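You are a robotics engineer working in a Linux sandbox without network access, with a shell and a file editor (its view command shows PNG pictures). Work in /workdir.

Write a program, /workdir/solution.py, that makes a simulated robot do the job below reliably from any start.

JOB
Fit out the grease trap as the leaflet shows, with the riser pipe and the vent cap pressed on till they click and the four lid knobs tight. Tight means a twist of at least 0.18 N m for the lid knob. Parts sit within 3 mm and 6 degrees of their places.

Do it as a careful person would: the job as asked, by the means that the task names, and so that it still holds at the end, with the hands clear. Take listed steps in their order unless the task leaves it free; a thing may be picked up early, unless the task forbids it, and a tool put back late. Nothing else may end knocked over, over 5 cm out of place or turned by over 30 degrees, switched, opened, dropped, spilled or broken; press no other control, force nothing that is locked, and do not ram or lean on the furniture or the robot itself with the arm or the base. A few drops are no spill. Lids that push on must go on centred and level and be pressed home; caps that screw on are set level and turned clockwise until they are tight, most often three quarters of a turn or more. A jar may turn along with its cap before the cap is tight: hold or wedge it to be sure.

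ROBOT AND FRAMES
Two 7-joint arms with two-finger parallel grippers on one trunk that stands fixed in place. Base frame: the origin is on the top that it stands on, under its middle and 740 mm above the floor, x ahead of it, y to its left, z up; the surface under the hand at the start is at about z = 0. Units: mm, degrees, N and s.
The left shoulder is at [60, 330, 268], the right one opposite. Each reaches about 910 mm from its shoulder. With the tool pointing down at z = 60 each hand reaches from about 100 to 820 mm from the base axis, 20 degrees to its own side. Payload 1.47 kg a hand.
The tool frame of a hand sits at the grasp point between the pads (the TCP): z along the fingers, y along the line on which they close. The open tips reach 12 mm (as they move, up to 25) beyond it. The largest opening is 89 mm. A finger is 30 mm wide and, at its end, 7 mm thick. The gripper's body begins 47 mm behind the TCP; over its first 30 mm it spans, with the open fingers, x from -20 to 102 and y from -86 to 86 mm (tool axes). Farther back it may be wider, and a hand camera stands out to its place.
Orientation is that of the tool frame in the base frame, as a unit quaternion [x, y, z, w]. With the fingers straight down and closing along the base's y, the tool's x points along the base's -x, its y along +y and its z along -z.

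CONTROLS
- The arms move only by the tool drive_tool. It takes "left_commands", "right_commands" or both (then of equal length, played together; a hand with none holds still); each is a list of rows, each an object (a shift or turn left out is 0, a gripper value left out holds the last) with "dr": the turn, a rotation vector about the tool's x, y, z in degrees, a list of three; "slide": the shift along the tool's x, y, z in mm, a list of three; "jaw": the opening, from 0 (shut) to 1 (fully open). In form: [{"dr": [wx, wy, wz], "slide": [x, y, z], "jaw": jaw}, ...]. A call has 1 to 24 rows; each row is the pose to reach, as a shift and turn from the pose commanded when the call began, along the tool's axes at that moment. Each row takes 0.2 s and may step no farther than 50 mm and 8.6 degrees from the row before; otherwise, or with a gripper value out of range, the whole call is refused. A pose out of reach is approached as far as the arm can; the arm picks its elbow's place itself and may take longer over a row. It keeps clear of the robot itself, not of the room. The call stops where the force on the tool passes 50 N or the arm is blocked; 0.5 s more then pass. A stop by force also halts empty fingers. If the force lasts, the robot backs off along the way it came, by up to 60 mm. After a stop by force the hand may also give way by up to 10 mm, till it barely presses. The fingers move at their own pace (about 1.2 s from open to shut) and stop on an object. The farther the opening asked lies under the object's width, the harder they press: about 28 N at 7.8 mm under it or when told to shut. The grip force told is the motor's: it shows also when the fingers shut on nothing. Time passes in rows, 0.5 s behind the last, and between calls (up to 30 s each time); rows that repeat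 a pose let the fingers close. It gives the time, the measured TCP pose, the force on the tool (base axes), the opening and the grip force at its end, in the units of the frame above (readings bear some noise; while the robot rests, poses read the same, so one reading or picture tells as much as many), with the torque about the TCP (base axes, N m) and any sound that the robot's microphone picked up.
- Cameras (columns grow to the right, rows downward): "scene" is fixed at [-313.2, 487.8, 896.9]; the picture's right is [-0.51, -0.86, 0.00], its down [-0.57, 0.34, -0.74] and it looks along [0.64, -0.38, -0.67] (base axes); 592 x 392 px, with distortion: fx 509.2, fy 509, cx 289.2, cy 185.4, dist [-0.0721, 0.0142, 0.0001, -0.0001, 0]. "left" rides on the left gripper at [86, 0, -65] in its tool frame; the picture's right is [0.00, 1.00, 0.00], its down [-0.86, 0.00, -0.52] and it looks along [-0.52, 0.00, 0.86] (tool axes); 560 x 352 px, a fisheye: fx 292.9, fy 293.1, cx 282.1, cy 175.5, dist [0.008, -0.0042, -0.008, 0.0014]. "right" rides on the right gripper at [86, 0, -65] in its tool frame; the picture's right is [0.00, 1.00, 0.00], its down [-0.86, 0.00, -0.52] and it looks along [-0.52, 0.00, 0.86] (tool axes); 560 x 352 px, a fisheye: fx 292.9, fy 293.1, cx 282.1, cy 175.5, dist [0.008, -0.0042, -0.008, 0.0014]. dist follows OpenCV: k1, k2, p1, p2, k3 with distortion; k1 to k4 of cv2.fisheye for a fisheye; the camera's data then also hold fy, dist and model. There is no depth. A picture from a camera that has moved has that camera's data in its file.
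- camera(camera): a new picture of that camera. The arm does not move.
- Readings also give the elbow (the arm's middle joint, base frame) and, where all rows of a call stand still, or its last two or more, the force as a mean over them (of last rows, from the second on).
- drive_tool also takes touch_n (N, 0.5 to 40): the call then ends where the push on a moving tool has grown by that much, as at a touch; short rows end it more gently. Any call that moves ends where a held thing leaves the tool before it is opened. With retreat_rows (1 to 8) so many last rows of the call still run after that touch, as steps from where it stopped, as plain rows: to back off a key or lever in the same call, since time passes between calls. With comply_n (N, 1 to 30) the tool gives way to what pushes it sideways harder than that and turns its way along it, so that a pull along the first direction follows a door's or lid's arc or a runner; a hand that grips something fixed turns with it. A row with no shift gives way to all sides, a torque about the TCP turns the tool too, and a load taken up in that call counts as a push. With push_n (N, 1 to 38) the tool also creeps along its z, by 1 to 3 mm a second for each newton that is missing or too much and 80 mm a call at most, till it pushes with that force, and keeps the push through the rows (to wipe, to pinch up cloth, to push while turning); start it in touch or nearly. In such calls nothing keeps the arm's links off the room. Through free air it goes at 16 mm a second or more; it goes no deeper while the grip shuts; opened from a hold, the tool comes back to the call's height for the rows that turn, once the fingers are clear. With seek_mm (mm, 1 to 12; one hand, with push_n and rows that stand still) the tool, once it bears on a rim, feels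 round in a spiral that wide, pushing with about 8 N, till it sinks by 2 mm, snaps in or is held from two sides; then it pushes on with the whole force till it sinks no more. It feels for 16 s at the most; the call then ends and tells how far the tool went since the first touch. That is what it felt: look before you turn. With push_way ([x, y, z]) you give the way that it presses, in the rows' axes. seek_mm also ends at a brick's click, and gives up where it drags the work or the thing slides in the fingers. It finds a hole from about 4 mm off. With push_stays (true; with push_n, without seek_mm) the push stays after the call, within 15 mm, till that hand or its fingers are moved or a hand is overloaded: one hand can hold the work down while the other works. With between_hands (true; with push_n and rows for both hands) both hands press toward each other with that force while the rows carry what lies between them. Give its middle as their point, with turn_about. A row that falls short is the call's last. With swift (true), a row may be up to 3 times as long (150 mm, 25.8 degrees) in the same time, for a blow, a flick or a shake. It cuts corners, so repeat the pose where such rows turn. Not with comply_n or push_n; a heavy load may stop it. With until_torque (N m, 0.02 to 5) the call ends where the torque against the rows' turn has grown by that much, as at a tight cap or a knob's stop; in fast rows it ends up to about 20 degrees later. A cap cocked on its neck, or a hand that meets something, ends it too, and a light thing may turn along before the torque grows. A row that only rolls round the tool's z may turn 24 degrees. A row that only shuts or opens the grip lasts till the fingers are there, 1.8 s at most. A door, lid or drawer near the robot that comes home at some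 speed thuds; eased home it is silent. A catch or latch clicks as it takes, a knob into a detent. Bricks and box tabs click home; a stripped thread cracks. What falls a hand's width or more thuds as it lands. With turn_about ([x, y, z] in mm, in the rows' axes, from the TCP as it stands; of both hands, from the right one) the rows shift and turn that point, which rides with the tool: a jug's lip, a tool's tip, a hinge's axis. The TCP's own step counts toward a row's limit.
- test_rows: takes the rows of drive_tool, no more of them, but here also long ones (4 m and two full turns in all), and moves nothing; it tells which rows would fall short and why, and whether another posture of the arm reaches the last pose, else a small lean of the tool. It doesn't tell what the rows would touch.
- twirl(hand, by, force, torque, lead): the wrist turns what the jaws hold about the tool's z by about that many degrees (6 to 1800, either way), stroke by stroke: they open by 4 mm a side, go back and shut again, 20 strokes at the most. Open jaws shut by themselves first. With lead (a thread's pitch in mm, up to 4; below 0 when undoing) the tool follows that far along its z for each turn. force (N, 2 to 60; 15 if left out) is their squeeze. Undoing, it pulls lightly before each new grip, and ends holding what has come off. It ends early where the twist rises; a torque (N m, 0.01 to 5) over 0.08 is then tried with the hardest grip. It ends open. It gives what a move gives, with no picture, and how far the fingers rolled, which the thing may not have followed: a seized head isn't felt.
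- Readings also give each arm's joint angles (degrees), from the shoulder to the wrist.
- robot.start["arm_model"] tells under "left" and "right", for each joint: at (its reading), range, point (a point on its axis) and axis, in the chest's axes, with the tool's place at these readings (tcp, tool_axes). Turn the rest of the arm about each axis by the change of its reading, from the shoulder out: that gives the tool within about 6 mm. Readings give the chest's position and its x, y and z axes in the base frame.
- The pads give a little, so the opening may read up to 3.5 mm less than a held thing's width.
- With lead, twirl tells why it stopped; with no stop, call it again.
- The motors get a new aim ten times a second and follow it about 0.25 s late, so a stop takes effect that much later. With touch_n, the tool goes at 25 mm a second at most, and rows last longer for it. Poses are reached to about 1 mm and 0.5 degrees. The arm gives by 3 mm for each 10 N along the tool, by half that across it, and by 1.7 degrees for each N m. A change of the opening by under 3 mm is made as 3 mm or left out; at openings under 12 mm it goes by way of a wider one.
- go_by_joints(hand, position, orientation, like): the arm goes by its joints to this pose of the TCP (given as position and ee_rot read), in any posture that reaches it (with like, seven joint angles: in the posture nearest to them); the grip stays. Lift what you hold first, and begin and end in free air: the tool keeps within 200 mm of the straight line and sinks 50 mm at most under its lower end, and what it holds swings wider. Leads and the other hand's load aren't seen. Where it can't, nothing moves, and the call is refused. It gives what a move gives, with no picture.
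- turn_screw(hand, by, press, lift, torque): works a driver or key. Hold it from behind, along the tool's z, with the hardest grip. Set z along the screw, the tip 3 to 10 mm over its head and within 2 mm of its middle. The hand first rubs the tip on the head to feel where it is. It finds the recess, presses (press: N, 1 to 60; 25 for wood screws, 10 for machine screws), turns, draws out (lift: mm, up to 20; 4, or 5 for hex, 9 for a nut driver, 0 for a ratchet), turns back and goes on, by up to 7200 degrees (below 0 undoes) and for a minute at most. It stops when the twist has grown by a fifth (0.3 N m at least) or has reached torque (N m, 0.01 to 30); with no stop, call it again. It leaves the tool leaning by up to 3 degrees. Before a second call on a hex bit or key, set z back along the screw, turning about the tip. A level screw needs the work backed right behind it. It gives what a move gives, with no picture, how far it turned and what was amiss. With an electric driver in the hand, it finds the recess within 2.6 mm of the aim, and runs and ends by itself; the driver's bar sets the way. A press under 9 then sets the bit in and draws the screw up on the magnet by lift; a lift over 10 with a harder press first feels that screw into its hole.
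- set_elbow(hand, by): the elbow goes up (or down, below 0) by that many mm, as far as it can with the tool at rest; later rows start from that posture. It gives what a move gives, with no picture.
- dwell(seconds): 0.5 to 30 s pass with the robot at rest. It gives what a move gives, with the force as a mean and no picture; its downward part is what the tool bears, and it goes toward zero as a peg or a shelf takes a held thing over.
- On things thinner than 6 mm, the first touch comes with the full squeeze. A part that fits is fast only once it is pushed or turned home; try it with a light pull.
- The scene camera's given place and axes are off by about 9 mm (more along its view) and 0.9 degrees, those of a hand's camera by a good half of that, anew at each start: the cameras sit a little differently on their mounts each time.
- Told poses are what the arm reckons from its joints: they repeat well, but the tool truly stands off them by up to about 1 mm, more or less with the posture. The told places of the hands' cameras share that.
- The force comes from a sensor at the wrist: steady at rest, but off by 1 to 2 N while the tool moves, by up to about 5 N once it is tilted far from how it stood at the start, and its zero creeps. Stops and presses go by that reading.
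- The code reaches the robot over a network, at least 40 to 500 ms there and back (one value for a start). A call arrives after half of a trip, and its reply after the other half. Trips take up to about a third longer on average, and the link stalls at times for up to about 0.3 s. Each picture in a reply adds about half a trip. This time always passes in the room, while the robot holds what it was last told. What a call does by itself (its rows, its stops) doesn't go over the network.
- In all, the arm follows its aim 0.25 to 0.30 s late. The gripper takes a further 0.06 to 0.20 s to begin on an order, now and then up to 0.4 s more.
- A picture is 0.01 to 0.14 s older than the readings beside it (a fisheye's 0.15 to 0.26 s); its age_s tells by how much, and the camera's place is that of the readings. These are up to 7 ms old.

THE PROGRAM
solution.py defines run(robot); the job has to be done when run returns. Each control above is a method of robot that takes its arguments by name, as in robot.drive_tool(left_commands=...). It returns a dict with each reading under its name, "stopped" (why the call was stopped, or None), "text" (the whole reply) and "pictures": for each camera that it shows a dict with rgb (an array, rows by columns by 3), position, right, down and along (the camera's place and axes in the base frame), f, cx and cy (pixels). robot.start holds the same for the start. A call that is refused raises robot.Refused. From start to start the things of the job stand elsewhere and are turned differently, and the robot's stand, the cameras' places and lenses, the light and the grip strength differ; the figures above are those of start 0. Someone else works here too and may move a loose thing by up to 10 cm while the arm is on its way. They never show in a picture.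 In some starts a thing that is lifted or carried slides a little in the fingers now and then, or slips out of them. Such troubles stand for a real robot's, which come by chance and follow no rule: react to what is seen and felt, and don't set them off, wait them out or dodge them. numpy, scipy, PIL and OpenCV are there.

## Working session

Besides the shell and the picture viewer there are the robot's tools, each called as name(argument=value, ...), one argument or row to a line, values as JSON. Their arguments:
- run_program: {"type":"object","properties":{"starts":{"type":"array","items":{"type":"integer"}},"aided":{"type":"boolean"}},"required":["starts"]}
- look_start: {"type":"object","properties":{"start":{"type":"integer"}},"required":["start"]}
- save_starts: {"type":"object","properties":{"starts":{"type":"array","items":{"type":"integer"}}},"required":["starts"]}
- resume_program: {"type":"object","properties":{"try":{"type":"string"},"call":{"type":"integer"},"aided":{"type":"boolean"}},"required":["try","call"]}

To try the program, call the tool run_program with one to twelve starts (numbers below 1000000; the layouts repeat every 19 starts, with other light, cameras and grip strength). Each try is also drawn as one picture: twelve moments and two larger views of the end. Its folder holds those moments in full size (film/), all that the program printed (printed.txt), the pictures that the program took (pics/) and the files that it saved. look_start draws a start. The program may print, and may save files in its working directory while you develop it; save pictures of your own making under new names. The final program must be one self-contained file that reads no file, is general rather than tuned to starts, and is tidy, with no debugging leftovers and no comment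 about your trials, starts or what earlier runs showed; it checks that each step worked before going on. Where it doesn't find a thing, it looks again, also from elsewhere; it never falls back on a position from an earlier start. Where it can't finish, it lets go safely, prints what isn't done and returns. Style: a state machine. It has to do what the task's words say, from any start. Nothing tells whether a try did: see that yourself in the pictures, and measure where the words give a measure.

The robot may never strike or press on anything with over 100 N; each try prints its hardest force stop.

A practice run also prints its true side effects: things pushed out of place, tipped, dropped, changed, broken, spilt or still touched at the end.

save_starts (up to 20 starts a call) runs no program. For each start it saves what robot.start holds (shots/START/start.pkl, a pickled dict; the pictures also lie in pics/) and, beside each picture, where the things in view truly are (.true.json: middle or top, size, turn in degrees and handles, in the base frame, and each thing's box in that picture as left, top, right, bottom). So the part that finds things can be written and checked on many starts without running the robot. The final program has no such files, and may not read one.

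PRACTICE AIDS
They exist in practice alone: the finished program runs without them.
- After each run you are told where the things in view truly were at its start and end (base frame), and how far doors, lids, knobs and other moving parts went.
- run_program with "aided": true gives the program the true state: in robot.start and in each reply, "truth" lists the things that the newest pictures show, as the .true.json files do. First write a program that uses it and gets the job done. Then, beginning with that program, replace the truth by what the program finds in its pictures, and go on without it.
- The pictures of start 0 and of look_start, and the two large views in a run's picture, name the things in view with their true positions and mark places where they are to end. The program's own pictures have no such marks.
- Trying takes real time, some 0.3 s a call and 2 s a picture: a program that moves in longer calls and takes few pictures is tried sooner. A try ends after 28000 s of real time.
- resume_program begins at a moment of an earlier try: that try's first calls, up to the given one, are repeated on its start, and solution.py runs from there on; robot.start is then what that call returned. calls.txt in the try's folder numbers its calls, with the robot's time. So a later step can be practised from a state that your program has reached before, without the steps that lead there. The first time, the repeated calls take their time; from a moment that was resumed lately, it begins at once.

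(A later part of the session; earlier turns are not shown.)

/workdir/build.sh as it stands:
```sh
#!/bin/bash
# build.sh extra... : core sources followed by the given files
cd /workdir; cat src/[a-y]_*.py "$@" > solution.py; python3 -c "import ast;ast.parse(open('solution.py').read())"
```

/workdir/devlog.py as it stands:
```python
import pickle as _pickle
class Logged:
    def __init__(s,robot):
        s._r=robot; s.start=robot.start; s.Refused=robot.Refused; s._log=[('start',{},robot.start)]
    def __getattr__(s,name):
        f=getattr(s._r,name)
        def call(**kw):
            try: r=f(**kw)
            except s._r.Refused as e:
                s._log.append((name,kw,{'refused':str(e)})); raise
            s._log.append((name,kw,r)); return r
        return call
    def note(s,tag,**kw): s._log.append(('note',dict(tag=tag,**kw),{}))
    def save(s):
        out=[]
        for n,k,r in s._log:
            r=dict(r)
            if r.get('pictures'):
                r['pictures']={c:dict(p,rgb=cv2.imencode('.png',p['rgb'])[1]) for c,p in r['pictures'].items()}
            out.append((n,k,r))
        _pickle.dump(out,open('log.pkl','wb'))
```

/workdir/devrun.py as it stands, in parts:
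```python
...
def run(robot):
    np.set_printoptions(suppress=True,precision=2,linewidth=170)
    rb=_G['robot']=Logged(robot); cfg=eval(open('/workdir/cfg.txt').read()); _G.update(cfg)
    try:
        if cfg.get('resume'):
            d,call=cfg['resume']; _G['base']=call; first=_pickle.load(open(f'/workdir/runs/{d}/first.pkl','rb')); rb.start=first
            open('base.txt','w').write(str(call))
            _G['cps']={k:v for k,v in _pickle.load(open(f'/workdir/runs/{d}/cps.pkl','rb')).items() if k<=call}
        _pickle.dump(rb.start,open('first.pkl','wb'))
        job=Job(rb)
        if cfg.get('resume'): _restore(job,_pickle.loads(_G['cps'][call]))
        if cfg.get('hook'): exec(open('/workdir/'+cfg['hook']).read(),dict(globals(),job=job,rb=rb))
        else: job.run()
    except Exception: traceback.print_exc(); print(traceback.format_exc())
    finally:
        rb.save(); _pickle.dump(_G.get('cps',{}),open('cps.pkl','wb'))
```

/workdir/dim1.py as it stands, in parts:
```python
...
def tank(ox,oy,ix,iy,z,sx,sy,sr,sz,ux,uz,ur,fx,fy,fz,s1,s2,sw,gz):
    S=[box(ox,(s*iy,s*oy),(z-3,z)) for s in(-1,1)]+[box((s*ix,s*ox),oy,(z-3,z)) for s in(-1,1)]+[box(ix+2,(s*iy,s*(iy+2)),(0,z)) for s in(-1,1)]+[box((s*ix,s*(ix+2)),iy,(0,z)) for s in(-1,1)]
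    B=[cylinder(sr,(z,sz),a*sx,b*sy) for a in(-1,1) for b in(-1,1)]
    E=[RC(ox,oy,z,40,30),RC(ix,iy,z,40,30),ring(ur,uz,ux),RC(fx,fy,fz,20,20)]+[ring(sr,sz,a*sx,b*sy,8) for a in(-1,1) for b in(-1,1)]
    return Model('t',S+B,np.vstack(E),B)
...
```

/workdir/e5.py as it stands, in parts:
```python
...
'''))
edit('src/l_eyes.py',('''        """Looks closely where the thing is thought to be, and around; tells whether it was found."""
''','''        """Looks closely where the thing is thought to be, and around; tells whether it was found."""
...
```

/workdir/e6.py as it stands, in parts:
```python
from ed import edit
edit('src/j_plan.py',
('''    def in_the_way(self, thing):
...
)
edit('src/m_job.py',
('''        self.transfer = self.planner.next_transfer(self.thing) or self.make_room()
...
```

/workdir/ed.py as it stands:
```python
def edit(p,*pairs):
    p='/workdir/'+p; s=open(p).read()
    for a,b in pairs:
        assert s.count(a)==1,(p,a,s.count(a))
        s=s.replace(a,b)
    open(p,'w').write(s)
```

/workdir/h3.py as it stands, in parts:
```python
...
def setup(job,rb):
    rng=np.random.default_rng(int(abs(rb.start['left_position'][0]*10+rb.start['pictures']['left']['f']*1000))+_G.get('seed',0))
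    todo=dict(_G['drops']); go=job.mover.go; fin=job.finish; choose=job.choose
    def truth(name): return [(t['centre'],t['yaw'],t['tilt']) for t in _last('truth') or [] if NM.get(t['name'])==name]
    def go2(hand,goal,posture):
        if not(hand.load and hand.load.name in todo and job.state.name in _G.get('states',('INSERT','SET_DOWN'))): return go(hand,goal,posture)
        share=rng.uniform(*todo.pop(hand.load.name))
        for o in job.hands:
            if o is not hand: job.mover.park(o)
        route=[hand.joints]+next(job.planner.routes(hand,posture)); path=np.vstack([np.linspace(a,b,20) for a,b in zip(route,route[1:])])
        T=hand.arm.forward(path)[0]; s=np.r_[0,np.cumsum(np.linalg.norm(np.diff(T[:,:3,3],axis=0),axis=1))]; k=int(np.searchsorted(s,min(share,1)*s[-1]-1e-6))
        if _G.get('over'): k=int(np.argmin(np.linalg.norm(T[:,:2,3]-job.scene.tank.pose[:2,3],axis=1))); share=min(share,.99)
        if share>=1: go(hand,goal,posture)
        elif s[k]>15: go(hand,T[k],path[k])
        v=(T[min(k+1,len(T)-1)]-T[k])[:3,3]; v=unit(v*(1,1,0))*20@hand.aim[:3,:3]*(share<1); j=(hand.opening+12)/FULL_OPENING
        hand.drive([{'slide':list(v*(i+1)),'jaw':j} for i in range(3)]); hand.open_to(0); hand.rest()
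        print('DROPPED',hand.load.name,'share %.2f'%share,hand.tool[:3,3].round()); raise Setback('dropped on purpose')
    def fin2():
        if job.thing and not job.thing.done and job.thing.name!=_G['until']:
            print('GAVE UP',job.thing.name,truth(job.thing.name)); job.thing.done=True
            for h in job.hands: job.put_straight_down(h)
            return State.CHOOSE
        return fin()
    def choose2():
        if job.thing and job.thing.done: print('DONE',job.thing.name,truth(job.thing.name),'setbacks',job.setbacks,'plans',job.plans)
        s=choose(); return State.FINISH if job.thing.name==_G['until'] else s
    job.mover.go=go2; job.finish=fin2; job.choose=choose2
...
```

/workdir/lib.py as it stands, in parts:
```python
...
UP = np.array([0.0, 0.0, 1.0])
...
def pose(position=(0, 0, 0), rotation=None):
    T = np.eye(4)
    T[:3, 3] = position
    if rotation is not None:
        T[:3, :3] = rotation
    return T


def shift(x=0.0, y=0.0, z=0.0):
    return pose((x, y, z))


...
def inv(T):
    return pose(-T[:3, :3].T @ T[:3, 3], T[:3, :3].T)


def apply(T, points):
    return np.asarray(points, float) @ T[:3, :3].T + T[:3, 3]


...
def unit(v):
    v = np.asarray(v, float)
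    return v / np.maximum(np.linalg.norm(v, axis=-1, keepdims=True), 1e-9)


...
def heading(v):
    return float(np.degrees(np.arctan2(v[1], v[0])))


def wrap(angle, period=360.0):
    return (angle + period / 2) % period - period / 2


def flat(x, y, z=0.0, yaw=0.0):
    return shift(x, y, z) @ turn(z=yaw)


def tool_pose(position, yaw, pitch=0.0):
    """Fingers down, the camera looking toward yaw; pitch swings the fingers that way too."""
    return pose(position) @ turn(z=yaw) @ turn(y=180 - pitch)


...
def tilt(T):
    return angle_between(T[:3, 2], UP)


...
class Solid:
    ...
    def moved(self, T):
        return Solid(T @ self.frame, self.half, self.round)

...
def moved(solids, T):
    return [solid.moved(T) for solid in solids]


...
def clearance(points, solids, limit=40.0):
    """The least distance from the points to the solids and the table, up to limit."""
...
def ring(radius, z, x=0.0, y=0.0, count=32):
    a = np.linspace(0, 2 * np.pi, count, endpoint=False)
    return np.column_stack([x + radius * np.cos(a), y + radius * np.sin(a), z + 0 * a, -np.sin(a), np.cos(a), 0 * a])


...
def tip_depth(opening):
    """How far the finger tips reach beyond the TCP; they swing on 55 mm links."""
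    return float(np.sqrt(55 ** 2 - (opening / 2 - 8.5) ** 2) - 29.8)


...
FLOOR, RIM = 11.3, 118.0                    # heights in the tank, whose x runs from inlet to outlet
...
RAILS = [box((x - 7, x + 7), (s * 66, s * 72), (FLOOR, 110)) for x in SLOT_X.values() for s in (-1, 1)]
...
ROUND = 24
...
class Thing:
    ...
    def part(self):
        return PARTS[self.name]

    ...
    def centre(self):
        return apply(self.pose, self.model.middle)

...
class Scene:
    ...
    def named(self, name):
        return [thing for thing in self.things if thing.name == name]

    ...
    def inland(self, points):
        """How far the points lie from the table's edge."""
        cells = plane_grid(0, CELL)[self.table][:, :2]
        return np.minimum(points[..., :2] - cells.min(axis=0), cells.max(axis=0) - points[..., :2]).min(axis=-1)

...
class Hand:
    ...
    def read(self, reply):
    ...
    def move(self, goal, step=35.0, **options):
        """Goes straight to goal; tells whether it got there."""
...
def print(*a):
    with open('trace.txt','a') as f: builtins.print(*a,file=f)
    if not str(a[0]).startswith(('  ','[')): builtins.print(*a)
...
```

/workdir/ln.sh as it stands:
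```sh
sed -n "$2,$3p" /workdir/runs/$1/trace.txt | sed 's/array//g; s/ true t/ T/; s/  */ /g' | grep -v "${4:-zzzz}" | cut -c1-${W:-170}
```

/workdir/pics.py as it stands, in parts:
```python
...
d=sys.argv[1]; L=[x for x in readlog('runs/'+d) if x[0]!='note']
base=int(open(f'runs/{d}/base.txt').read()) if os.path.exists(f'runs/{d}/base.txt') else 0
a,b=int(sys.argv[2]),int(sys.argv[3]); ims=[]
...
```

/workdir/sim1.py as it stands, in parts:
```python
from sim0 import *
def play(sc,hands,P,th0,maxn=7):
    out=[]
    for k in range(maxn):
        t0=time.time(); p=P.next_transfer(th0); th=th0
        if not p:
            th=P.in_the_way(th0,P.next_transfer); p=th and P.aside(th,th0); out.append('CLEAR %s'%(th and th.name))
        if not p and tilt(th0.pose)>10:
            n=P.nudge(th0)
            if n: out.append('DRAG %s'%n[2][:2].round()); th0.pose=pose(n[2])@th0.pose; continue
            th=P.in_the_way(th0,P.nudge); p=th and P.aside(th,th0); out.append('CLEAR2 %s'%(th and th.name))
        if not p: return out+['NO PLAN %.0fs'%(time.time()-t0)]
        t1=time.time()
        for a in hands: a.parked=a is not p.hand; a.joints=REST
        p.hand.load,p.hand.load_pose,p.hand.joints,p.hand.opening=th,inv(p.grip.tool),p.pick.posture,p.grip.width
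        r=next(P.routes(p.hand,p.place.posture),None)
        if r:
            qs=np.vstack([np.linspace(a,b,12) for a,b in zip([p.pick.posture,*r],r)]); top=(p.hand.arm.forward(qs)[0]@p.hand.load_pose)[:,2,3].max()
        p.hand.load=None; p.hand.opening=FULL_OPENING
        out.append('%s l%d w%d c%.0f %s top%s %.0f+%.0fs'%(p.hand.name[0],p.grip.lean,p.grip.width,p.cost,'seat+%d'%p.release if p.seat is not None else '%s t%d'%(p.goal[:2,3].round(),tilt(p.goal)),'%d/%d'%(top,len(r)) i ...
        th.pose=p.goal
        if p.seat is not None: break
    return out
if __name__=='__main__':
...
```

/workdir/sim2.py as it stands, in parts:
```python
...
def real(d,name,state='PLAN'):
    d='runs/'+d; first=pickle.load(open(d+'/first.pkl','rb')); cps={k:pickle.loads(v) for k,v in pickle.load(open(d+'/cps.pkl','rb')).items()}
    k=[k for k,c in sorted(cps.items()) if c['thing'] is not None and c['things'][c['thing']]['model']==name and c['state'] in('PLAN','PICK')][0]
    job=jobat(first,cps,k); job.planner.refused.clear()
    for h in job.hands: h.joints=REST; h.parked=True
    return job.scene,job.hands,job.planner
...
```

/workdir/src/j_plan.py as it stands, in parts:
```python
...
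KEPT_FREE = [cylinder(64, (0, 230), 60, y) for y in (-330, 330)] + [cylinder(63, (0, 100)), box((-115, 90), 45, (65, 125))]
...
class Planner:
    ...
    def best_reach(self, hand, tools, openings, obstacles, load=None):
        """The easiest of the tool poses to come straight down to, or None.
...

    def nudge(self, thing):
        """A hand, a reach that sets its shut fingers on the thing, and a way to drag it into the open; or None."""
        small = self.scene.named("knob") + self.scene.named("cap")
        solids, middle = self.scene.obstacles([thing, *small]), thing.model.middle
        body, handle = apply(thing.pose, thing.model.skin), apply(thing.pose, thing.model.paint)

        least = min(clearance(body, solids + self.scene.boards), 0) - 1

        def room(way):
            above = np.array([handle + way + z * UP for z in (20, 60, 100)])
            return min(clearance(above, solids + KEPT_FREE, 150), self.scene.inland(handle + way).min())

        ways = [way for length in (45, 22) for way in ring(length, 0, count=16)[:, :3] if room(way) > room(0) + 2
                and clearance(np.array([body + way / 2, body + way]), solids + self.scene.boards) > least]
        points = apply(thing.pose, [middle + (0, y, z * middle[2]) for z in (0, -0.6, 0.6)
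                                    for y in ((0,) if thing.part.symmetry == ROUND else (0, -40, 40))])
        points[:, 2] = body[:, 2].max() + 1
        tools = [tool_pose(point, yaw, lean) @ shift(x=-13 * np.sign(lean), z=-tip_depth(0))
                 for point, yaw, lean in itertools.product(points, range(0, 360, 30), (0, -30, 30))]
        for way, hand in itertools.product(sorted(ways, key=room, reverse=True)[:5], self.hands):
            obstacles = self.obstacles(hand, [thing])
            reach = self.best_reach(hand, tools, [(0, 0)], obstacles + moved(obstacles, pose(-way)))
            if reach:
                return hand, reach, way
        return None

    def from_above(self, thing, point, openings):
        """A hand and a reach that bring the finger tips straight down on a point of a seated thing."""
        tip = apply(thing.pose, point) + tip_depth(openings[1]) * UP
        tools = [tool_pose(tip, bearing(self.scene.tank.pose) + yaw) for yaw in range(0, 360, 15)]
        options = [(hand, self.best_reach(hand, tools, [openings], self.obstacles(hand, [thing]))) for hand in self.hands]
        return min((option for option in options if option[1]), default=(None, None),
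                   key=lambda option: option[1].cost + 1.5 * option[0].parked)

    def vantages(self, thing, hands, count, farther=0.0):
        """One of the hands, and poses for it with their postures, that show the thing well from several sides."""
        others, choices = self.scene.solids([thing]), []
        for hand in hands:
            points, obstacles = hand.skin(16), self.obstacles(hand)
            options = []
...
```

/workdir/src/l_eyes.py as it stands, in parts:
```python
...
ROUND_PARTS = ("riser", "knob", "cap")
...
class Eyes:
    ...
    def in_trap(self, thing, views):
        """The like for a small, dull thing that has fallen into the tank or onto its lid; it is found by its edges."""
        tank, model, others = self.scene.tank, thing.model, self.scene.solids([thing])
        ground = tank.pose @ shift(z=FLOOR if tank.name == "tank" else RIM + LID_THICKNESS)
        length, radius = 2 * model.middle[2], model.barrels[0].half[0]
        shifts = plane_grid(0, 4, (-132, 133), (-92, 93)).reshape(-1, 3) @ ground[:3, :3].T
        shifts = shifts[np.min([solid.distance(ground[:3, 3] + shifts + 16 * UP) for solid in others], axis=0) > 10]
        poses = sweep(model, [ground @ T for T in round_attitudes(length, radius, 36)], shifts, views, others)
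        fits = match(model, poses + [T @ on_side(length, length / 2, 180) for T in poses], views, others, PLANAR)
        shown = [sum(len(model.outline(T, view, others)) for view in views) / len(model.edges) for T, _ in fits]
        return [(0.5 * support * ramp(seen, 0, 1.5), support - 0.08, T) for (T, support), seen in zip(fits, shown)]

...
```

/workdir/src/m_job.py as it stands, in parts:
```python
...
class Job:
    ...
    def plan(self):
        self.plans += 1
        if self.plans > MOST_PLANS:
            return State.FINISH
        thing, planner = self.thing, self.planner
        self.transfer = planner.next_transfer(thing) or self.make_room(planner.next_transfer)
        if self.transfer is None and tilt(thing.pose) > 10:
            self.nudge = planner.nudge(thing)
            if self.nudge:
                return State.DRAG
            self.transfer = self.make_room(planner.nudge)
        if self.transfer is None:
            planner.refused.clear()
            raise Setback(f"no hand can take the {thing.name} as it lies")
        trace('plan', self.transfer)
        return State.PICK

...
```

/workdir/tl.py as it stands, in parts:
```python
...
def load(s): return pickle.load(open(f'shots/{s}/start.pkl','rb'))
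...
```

```bash
cd /workdir; python3 - <<'E'
from ed import edit
edit('src/l_eyes.py',('support - 0.08, T) for (T, support), seen','support - 0.15, T) for (T, support), seen'))
s=open('src/j_plan.py').read(); a=s.index('    def nudge('); b=s.index('    def from_above(')
s=s[:a]+'''    def nudge(self, thing):
        """A hand, a reach that sets its shut fingers on the thing, and a stroke that draws it into the open; or None."""
        small = self.scene.named("knob") + self.scene.named("cap")
        solids, middle = self.scene.obstacles([thing, *small]), thing.model.middle
        body, handle = apply(thing.pose, thing.model.skin), apply(thing.pose, thing.model.paint)
        least = min(clearance(body, solids + self.scene.boards), 0) - 1

        def room(way):
            above = np.array([handle + way + z * UP for z in (20, 60, 100)])
            gaps = [clearance(above, [solid], 150) for solid in solids + KEPT_FREE] + [self.scene.inland(handle + way).min()]
            return -np.sum(np.exp(-np.array(gaps) / 30))

        if thing.part.symmetry == ROUND and abs(thing.pose[2, 2]) < 0.3:
            along, across = unit(thing.pose[:3, 2] * (1, 1, 0)), unit(np.cross(UP, thing.pose[:3, 2]))
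            moves = [(slid * along, rolled * across) for slid in (0, -20, 20, -45, 45) for rolled in (0, -12, 12)]
            spots = [(0, 0, z * middle[2]) for z in (0, -0.6, 0.6)]
        else:
            moves = [(slid, np.zeros(3)) for length in (45, 22) for slid in ring(length, 0, count=16)[:, :3]]
            spots = [(0, y, z * middle[2]) for z in (0, -0.6, 0.6) for y in (0, -40, 40) if abs(y) < thing.model.radius]
        points = apply(thing.pose, middle + spots)
        points[:, 2] = body[:, 2].max() + 1
        moves = [(room(slid + rolled), slid, rolled) for slid, rolled in moves
                 if clearance(np.array([body + (slid + rolled) * share for share in (0.5, 1)]), solids + self.scene.boards) > least]
        for worth, slid, rolled in sorted(moves, key=lambda move: -move[0])[:6]:
            if worth < 0.9 * room(0) - 0.02:
                break
            # A part rolls half as far as the fingers go, and has to stay under the length of their tips.
            stances = ([(heading(rolled) + yaw, 0) for yaw in (0, -20, 20, -40, 40, 180, 160, 200, 140, 220)] if rolled.any()
                       else itertools.product(range(0, 360, 30), (0, -30, 30)))
            tools = [tool_pose(point, yaw, lean) @ shift(x=-13 * np.sign(lean), z=-tip_depth(0))
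                     for point, (yaw, lean) in itertools.product(points, stances)]
            for hand in self.hands:
                obstacles, stroke = self.obstacles(hand, [thing]), slid + 2 * rolled
                reach = self.best_reach(hand, tools, [(0, 0)], obstacles + moved(obstacles, pose(-stroke)))
                if reach:
                    return hand, reach, stroke
        return None

'''+s[b:]
s=s.replace("if worth < 0.9 * room(0) - 0.02:","if worth < 0.95 * room(0) + 0.02:")
open('src/j_plan.py','w').write(s)
edit('src/m_job.py',('if self.transfer is None and tilt(thing.pose) > 10:','if self.transfer is None and (tilt(thing.pose) > 10 or thing.centre[2] > RIM):'))
s=open('sim1.py').read()
s=s.replace("th0.pose=pose(n[2])@th0.pose; continue","ax=unit(th0.pose[:3,2]*(1,1,0)); w=n[2] if th0.name not in ROUND_PARTS or abs(th0.pose[2,2])>.3 else (n[2]+ax*(ax@n[2]))/2; th0.pose=pose(w)@th0.pose; continue").replace("out.append('CLEAR %s'%(th and th.name))","out+=['CLEAR '+th.name] if th else []").replace('maxn=7','maxn=12')
s=s.replace("        th.pose=p.goal\n","        th.pose=p.goal\n        if FIRST[0] and th is th0: break\n").replace("def play(","FIRST=[0]\ndef play(")
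open('sim1.py','w').write(s)
E
cat > sim4.py <<'E'
from sim2 import *
FIRST[0]=1
name='riser'
for s in map(int,sys.argv[1:]):
    rng=np.random.default_rng(s)
    for k in range(4):
        sc,hands,P=real('023_start%d'%s,name); th=sc.named(name)[0]; tk=sc.tank.pose; ob=sc.obstacles([th]); ok=lambda T:clearance(apply(T,th.model.skin),ob)>0
        while 1:
            T=tk@flat(rng.uniform(-110,110),rng.uniform(-60,60),FLOOR+.2,rng.uniform(0,360))@th.part.rests[-1][0]
            if ok(T): break
        w=unit(np.cross(UP,T[:3,2]))
        while ok(pose(w)@T): T=pose(w)@T
        th.pose=T; print(s,apply(inv(tk),th.centre)[:2].round(),'axis %d'%wrap(heading((inv(tk)@T)[:3,2]),180),' | '.join(play(sc,hands,P,th)),apply(inv(tk),th.centre)[:2].round(),flush=True)
E
sh mklib.sh; export OMP_NUM_THREADS=1; (timeout 560 python3 sim4.py 59 62 71 > s1.txt 2>&1 &  sleep 3; timeout 560 python3 sim4.py 65 68 73 > s2.txt 2>&1; wait); cat s1.txt s2.txt | sed 's/DRAG //g; s/\.//g; s/  */ /g' | cut -c1-200
```

```text
59 [18 41] axis 42 [-48 17] | r l-105 w39 c21 [ 556 -550] t89 top204/2 13+0s [365 272]
59 [-91 3] axis 57 [ 4 -31] | l l-105 w37 c24 [556 226] t89 top204/1 7+0s [-463 271]
59 [28 41] axis -70 l l75 w37 c11 [568 218] t89 top204/2 17+0s [-403 283]
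59 [-89 -29] axis 39 r l60 w37 c16 [582 252] t89 top223/1 15+0s [-463 271]
62 [54 36] axis -78 r l75 w39 c26 [ 520 -730] t89 top285/1 17+0s [545 236]
62 [-38 40] axis -26 [-42 -29] | r l90 w52 c22 [ 520 -782] t89 top273/1 12+0s [545 236]
62 [-59 45] axis 7 [-21 -23] | r l90 w52 c20 [ 520 -782] t89 top301/1 12+0s [545 236]
62 [-89 6] axis 42 [ -4 -31] | r l-105 w37 c28 [ 520 -782] t89 top291/1 11+0s [545 236]
71 [51 11] axis -86 r l75 w39 c22 [ 530 -528] t89 top211/1 60+0s [518 221]
71 [ 6 46] axis 16 l l90 w52 c20 [ 136 -146] t89 top206/1 34+0s [ 110 -199]
71 [ 9 -42] axis 33 [31 -4] | l l90 w52 c15 [ 136 -146] t89 top204/1 34+0s [ 110 -199]
71 [-31 35] axis -32 [-44 -25] | l l75 w37 c23 [136 -94] t89 top204/1 38+0s [ 110 -199]
65 [52 0] axis -82 [-3 24] | [-3 24] | r l-105 w37 c20 [ 568 -734] t89 top237/1 88+0s [547 233]
65 [55 33] axis -51 [ 1 31] | r l75 w37 c22 [ 568 -734] t89 top254/1 58+0s [547 233]
65 [-53 43] axis 22 l l90 w52 c21 [ 136 -146] t89 top207/1 32+0s [ -40 -200]
65 [ 87 -45] axis 18 CLEAR2 None | NO PLAN 8s [ 87 -45]
68 [-44 -40] axis 40 [ 47 -19] | l l-105 w37 c22 [ 186 -108] t89 top208/1 50+0s [-103 -175]
68 [-71 -40] axis 89 [20 -0] | [ 20 -24] | l l-90 w37 c23 [ 162 -156] t89 top208/1 70+0s [ -55 -199]
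68 [14 50] axis -87 r l-90 w39 c21 [ 544 -746] t89 top251/1 30+0s [508 211]
68 [-97 -11] axis 77 [ 14 -28] | [ -5 -23] | [ -5 -23] | l l-105 w37 c26 [ 162 -156] t89 top204/2 59+0s [ -55 -199]
73 [-100 -35] axis -83 CLEAR2 None | NO PLAN 18s [-100 -35]
73 [-20 40] axis 41 [-48 18] | r l-105 w37 c19 [ 544 -514] t89 top204/2 15+0s [329 259]
73 [-93 21] axis -63 [ -7 -30] | [ -7 -30] | r l-105 w37 c26 [ 544 -514] t89 top262/1 8+0s [329 259]
73 [-23 45] axis 21 l l90 w52 c16 [554 120] t89 top204/2 14+0s [-331 294]
```

```bash
cd /workdir; for s in 59 62 65 68; do grep -A6 DROPPED runs/032_start$s/trace.txt | grep LOCATE | head -1; done; cat > rs.sh <<'E'
# rs.sh run call [until]
cd /workdir; ./build.sh devlog.py devrun.py; echo "dict(resume=('$1',$2),hook='h3.py',until='${3:-inlet baffle}',drops={})" > cfg.txt
E
c=$(grep -A6 DROPPED runs/032_start59/trace.txt | grep LOCATE | head -1 | tr -d '[' | cut -d' ' -f1); sh rs.sh 032_start59 $c; cat cfg.txt
```

```text
[129 t324 cpu62] LOCATE riser
[102 t240 cpu51] LOCATE riser
[127 t333 cpu119] LOCATE riser
[99 t211 cpu53] LOCATE riser
dict(resume=('032_start59',129),hook='h3.py',until='inlet baffle',drops={})
```

```bash
cd /workdir; python3 - <<'E'
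from ed import edit
edit('devrun.py',("    try:\n        if cfg.get('resume'):","    if cfg.get('resumes'): cfg['resume']=min(cfg['resumes'],key=lambda r:np.abs(np.array(r[2])-[robot.start['time_s'],*robot.start['right_position'],*robot.start['left_position']]).sum())[:2]\n    try:\n        if cfg.get('resume'):"))
E
cat > rs.py <<'E'
# rs.py until run:call ...
import sys,pickle,os
R=[]
for a in sys.argv[2:]:
    d,c=a.split(':'); c=int(c); L=[x for x in pickle.load(open(f'runs/{d}/log.pkl','rb')) if x[0]!='note']; b=int(open(f'runs/{d}/base.txt').read()) if os.path.exists(f'runs/{d}/base.txt') else 0
    r=[x[2] for x in L[:c-b+1] if 'time_s' in x[2] and 'left_position' in x[2]][-1]; R.append((d,c,[r['time_s'],*r['right_position'],*r['left_position']]))
open('cfg.txt','w').write(repr(dict(resumes=R,hook='h3.py',until=sys.argv[1].replace('_',' '),drops={}))); os.system('./build.sh devlog.py devrun.py')
E
python3 rs.py inlet_baffle 032_start59:129 032_start62:102 032_start65:127 032_start68:99; cat cfg.txt | cut -c1-200
```

```text
{'resumes': [('032_start59', 129, [323.6, 58.3, -835.8, 438.1, 303.6, -271.1, 217.3]), ('032_start62', 102, [239.9, 57.9, -836.2, 438.1, 306.3, -275.8, 224.0]), ('032_start65', 127, [332.6, 57.5, -836
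```

resume_program(
  try="032_start59",
  call=129,
  aided=true,
)

```text
start 59: the program ran to its end; ended at 513 s after 86 calls; force stops 0; side effects: none; picture: runs/033_start59/film.png
truly, at the start (base frame, mm): grease trap tank middle [285.0, -210.0, 67.0], turned -90.0 degrees; inlet baffle middle [347.0, 195.0, 59.0], turned -78.0 degrees; outlet baffle middle [357.0, 146.0, 57.0], turned -78.0 degrees; strainer basket middle [380.0, 59.0, 59.0], turned -78.0 degrees; trap lid middle [262.0, -589.0, 38.0], turned -3.0 degrees; riser pipe middle [137.0, -68.0, 19.0], turned -81.0 degrees; lid knob middle [298.0, 23.0, 18.0], turned -172.0 degrees; lid knob middle [174.0, 112.0, 18.0], turned 48.0 degrees; lid knob middle [166.0, 270.0, 10.0], turned 96.0 degrees; lid knob middle [45.0, 228.0, 10.0], turned -79.0 degrees; vent cap middle [271.0, 81.0, 18.0], turned 56.0 degrees; leaflet middle [557.0, -232.0, 133.0], turned -89.0 degrees; trap parts board middle [305.0, 100.0, 17.0], turned -78.0 degrees; trap lid board middle [276.0, -558.0, 9.0], turned -89.0 degrees
truly, at the end (base frame, mm): grease trap tank middle [285.0, -210.0, 67.0], turned -90.0 degrees; inlet baffle middle [347.0, 195.0, 59.0], turned -78.0 degrees; outlet baffle middle [357.0, 146.0, 57.0], turned -78.0 degrees; strainer basket middle [380.0, 59.0, 59.0], turned -78.0 degrees; trap lid middle [262.0, -589.0, 38.0], turned -3.0 degrees; riser pipe middle [285.0, -300.0, 80.0], turned 13.0 degrees; lid knob middle [298.0, 23.0, 18.0], turned -172.0 degrees; lid knob middle [174.0, 112.0, 18.0], turned 48.0 degrees; lid knob middle [166.0, 270.0, 10.0], turned 96.0 degrees; lid knob middle [45.0, 228.0, 10.0], turned -79.0 degrees; vent cap middle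 [271.0, 81.0, 18.0], turned 56.0 degrees; orange work t-shirt middle [262.0, -818.0, 44.0], its own corners (two of the hem, then the upper outer ends) [[270.0, -912.0, 3.0], [244.0, -808.0, 2.0], [391.0, -899.0, 12.0], [202.0, -887.0, 1.0]], the middle of its top edge [294.0, -708.0, 5.0], 12% lying open
truly, parts that move: tile snapper lever turns from 0 (shut) to 55 (open) degrees: -0 at the start, -0 to -0 on the way, -0 at the end; snapper wheel stem slides from 0 (shut) to 4 (open) mm: -0 at the start, -0 to -0 on the way, -0 at the end
DONE riser [([285.0, -300.0, 80.0], 13.0, 0)] setbacks 2 plans 5
Not done: inlet baffle, outlet baffle, basket, lid, knob, knob, knob, knob, cap
```

resume_program(
  try="032_start62",
  call=102,
  aided=true,
)

```text
start 62: the program ran to its end; ended at 436 s after 92 calls; force stops 0; side effects: none; picture: runs/034_start62/film.png
truly, at the start (base frame, mm): grease trap tank middle [285.0, -210.0, 67.0], turned -90.0 degrees; inlet baffle middle [347.0, 195.0, 59.0], turned -78.0 degrees; outlet baffle middle [357.0, 146.0, 57.0], turned -78.0 degrees; strainer basket middle [380.0, 59.0, 59.0], turned -78.0 degrees; trap lid middle [219.0, -584.0, 37.0], turned 1.0 degrees; riser pipe middle [114.0, 180.0, 23.0], turned 55.0 degrees; lid knob middle [179.0, 59.0, 18.0], turned 82.0 degrees; lid knob middle [214.0, 205.0, 18.0], turned 18.0 degrees; lid knob middle [18.0, -96.0, 10.0], turned 42.0 degrees; lid knob middle [182.0, 300.0, 10.0], turned 166.0 degrees; vent cap middle [247.0, 97.0, 18.0], turned -78.0 degrees; trap lid board middle [286.0, -541.0, 9.0], turned -82.0 degrees; leaflet middle [553.0, -210.0, 133.0], turned -90.0 degrees; trap parts board middle [305.0, 100.0, 17.0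], turned -78.0 degrees; orange work t-shirt middle [262.0, -818.0, 44.0], its own corners (two of the hem, then the upper outer ends) [[270.0, -912.0, 3.0], [244.0, -808.0, 2.0], [391.0, -899.0, 12.0], [202.0, -887.0, 1.0]], the middle of its top edge [294.0, -708.0, 5.0], 12% lying open
truly, at the end (base frame, mm): grease trap tank middle [285.0, -210.0, 67.0], turned -90.0 degrees; inlet baffle middle [347.0, 195.0, 59.0], turned -78.0 degrees; outlet baffle middle [357.0, 146.0, 57.0], turned -78.0 degrees; strainer basket middle [380.0, 59.0, 59.0], turned -78.0 degrees; trap lid middle [219.0, -584.0, 37.0], turned 1.0 degrees; riser pipe middle [285.0, -300.0, 80.0], turned 146.0 degrees; lid knob middle [179.0, 59.0, 18.0], turned 82.0 degrees; lid knob middle [214.0, 205.0, 18.0], turned 18.0 degrees; lid knob middle [18.0, -96.0, 10.0], turned 42.0 degrees; lid knob middle [182.0, 300.0, 10.0], turned 166.0 degrees; vent cap middle [247.0, 97.0, 18.0], turned -78.0 degrees; orange work t-shirt middle [262.0, -818.0, 44.0], its own corners (two of the hem, then the upper outer ends) [[270.0, -912.0, 3.0], [244.0, -808.0, 2.0], [391.0, -899.0, 12.0], [202.0, -887.0, 1.0]], the middle of its top edge [294.0, -708.0, 5.0], 12% lying open
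truly, parts that move: tile snapper lever turns from 0 (shut) to 55 (open) degrees: -0 at the start, -0 to -0 on the way, -0 at the end; snapper wheel stem slides from 0 (shut) to 4 (open) mm: -0 at the start, -0 to -0 on the way, -0 at the end; snapper scoring carriage slides from 0 (shut) to 270 (open) mm: 0 at the start, 0 to 0 on the way, 0 at the end; green trial tile slides from 0 (shut) to 4 (open) mm: 0 at the start, 0 to 0 on the way, 0 at the end
DONE riser [([285.0, -300.0, 80.0], 146.0, 0)] setbacks 2 plans 4
Not done: inlet baffle, outlet baffle, basket, lid, knob, knob, knob, knob, cap
```

resume_program(
  try="032_start68",
  call=99,
  aided=true,
)

```text
start 68: the program ran to its end; ended at 452 s after 110 calls; force stops 0; side effects: none; picture: runs/035_start68/film.png
truly, at the start (base frame, mm): grease trap tank middle [335.0, -210.0, 67.0], turned -90.0 degrees; inlet baffle middle [397.0, 195.0, 59.0], turned -78.0 degrees; outlet baffle middle [407.0, 146.0, 57.0], turned -78.0 degrees; strainer basket middle [430.0, 59.0, 59.0], turned -78.0 degrees; trap lid middle [297.0, -555.0, 38.0], turned -172.0 degrees; riser pipe middle [96.0, -65.0, 19.0], turned 99.0 degrees; lid knob middle [463.0, -67.0, 10.0], turned -26.0 degrees; lid knob middle [497.0, 279.0, 10.0], turned -15.0 degrees; lid knob middle [187.0, 253.0, 10.0], turned -10.0 degrees; lid knob middle [105.0, 174.0, 10.0], turned -178.0 degrees; vent cap middle [305.0, 60.0, 18.0], turned -90.0 degrees; trap parts board middle [355.0, 100.0, 17.0], turned -78.0 degrees; leaflet middle [603.0, -210.0, 133.0], turned -90.0 degrees; trap lid board middle [310.0, -520.0, 9.0], turned -80.0 degrees
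truly, at the end (base frame, mm): grease trap tank middle [335.0, -210.0, 67.0], turned -90.0 degrees; inlet baffle middle [397.0, 195.0, 59.0], turned -78.0 degrees; outlet baffle middle [407.0, 146.0, 57.0], turned -78.0 degrees; strainer basket middle [430.0, 59.0, 59.0], turned -78.0 degrees; trap lid middle [297.0, -555.0, 38.0], turned -172.0 degrees; riser pipe middle [335.0, -300.0, 80.0], turned 40.0 degrees; lid knob middle [463.0, -67.0, 10.0], turned -26.0 degrees; lid knob middle [497.0, 279.0, 10.0], turned -15.0 degrees; lid knob middle [187.0, 253.0, 10.0], turned -10.0 degrees; lid knob middle [105.0, 174.0, 10.0], turned -178.0 degrees; vent cap middle [305.0, 60.0, 18.0], turned -90.0 degrees
truly, parts that move: tile snapper lever turns from 0 (shut) to 55 (open) degrees: -0 at the start, -0 to -0 on the way, -0 at the end; green trial tile slides from 0 (shut) to 4 (open) mm: 0 at the start, 0 to 0 on the way, 0 at the end; cream trial tile slides from 0 (shut) to 4 (open) mm: 0 at the start, 0 to 0 on the way, 0 at the end; snapper wheel stem slides from 0 (shut) to 4 (open) mm: -0 at the start, -0 to -0 on the way, -0 at the end; snapper scoring wheel turns from 0 (shut) to 360 (open) degrees: 0 at the start, 0 to 0 on the way, 0 at the end
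DONE riser [([335.0, -300.0, 80.0], 40.0, 0)] setbacks 2 plans 5
Not done: inlet baffle, outlet baffle, basket, lid, knob, knob, knob, knob, cap
```

```bash
cd /workdir; cp -r src src_bak_1630; echo "dict()" > cfg.txt; ./build.sh devlog.py devrun.py
df -h /workdir | tail -1
```

```text
/dev/vda        252G  6.3G   75G   8% /
```

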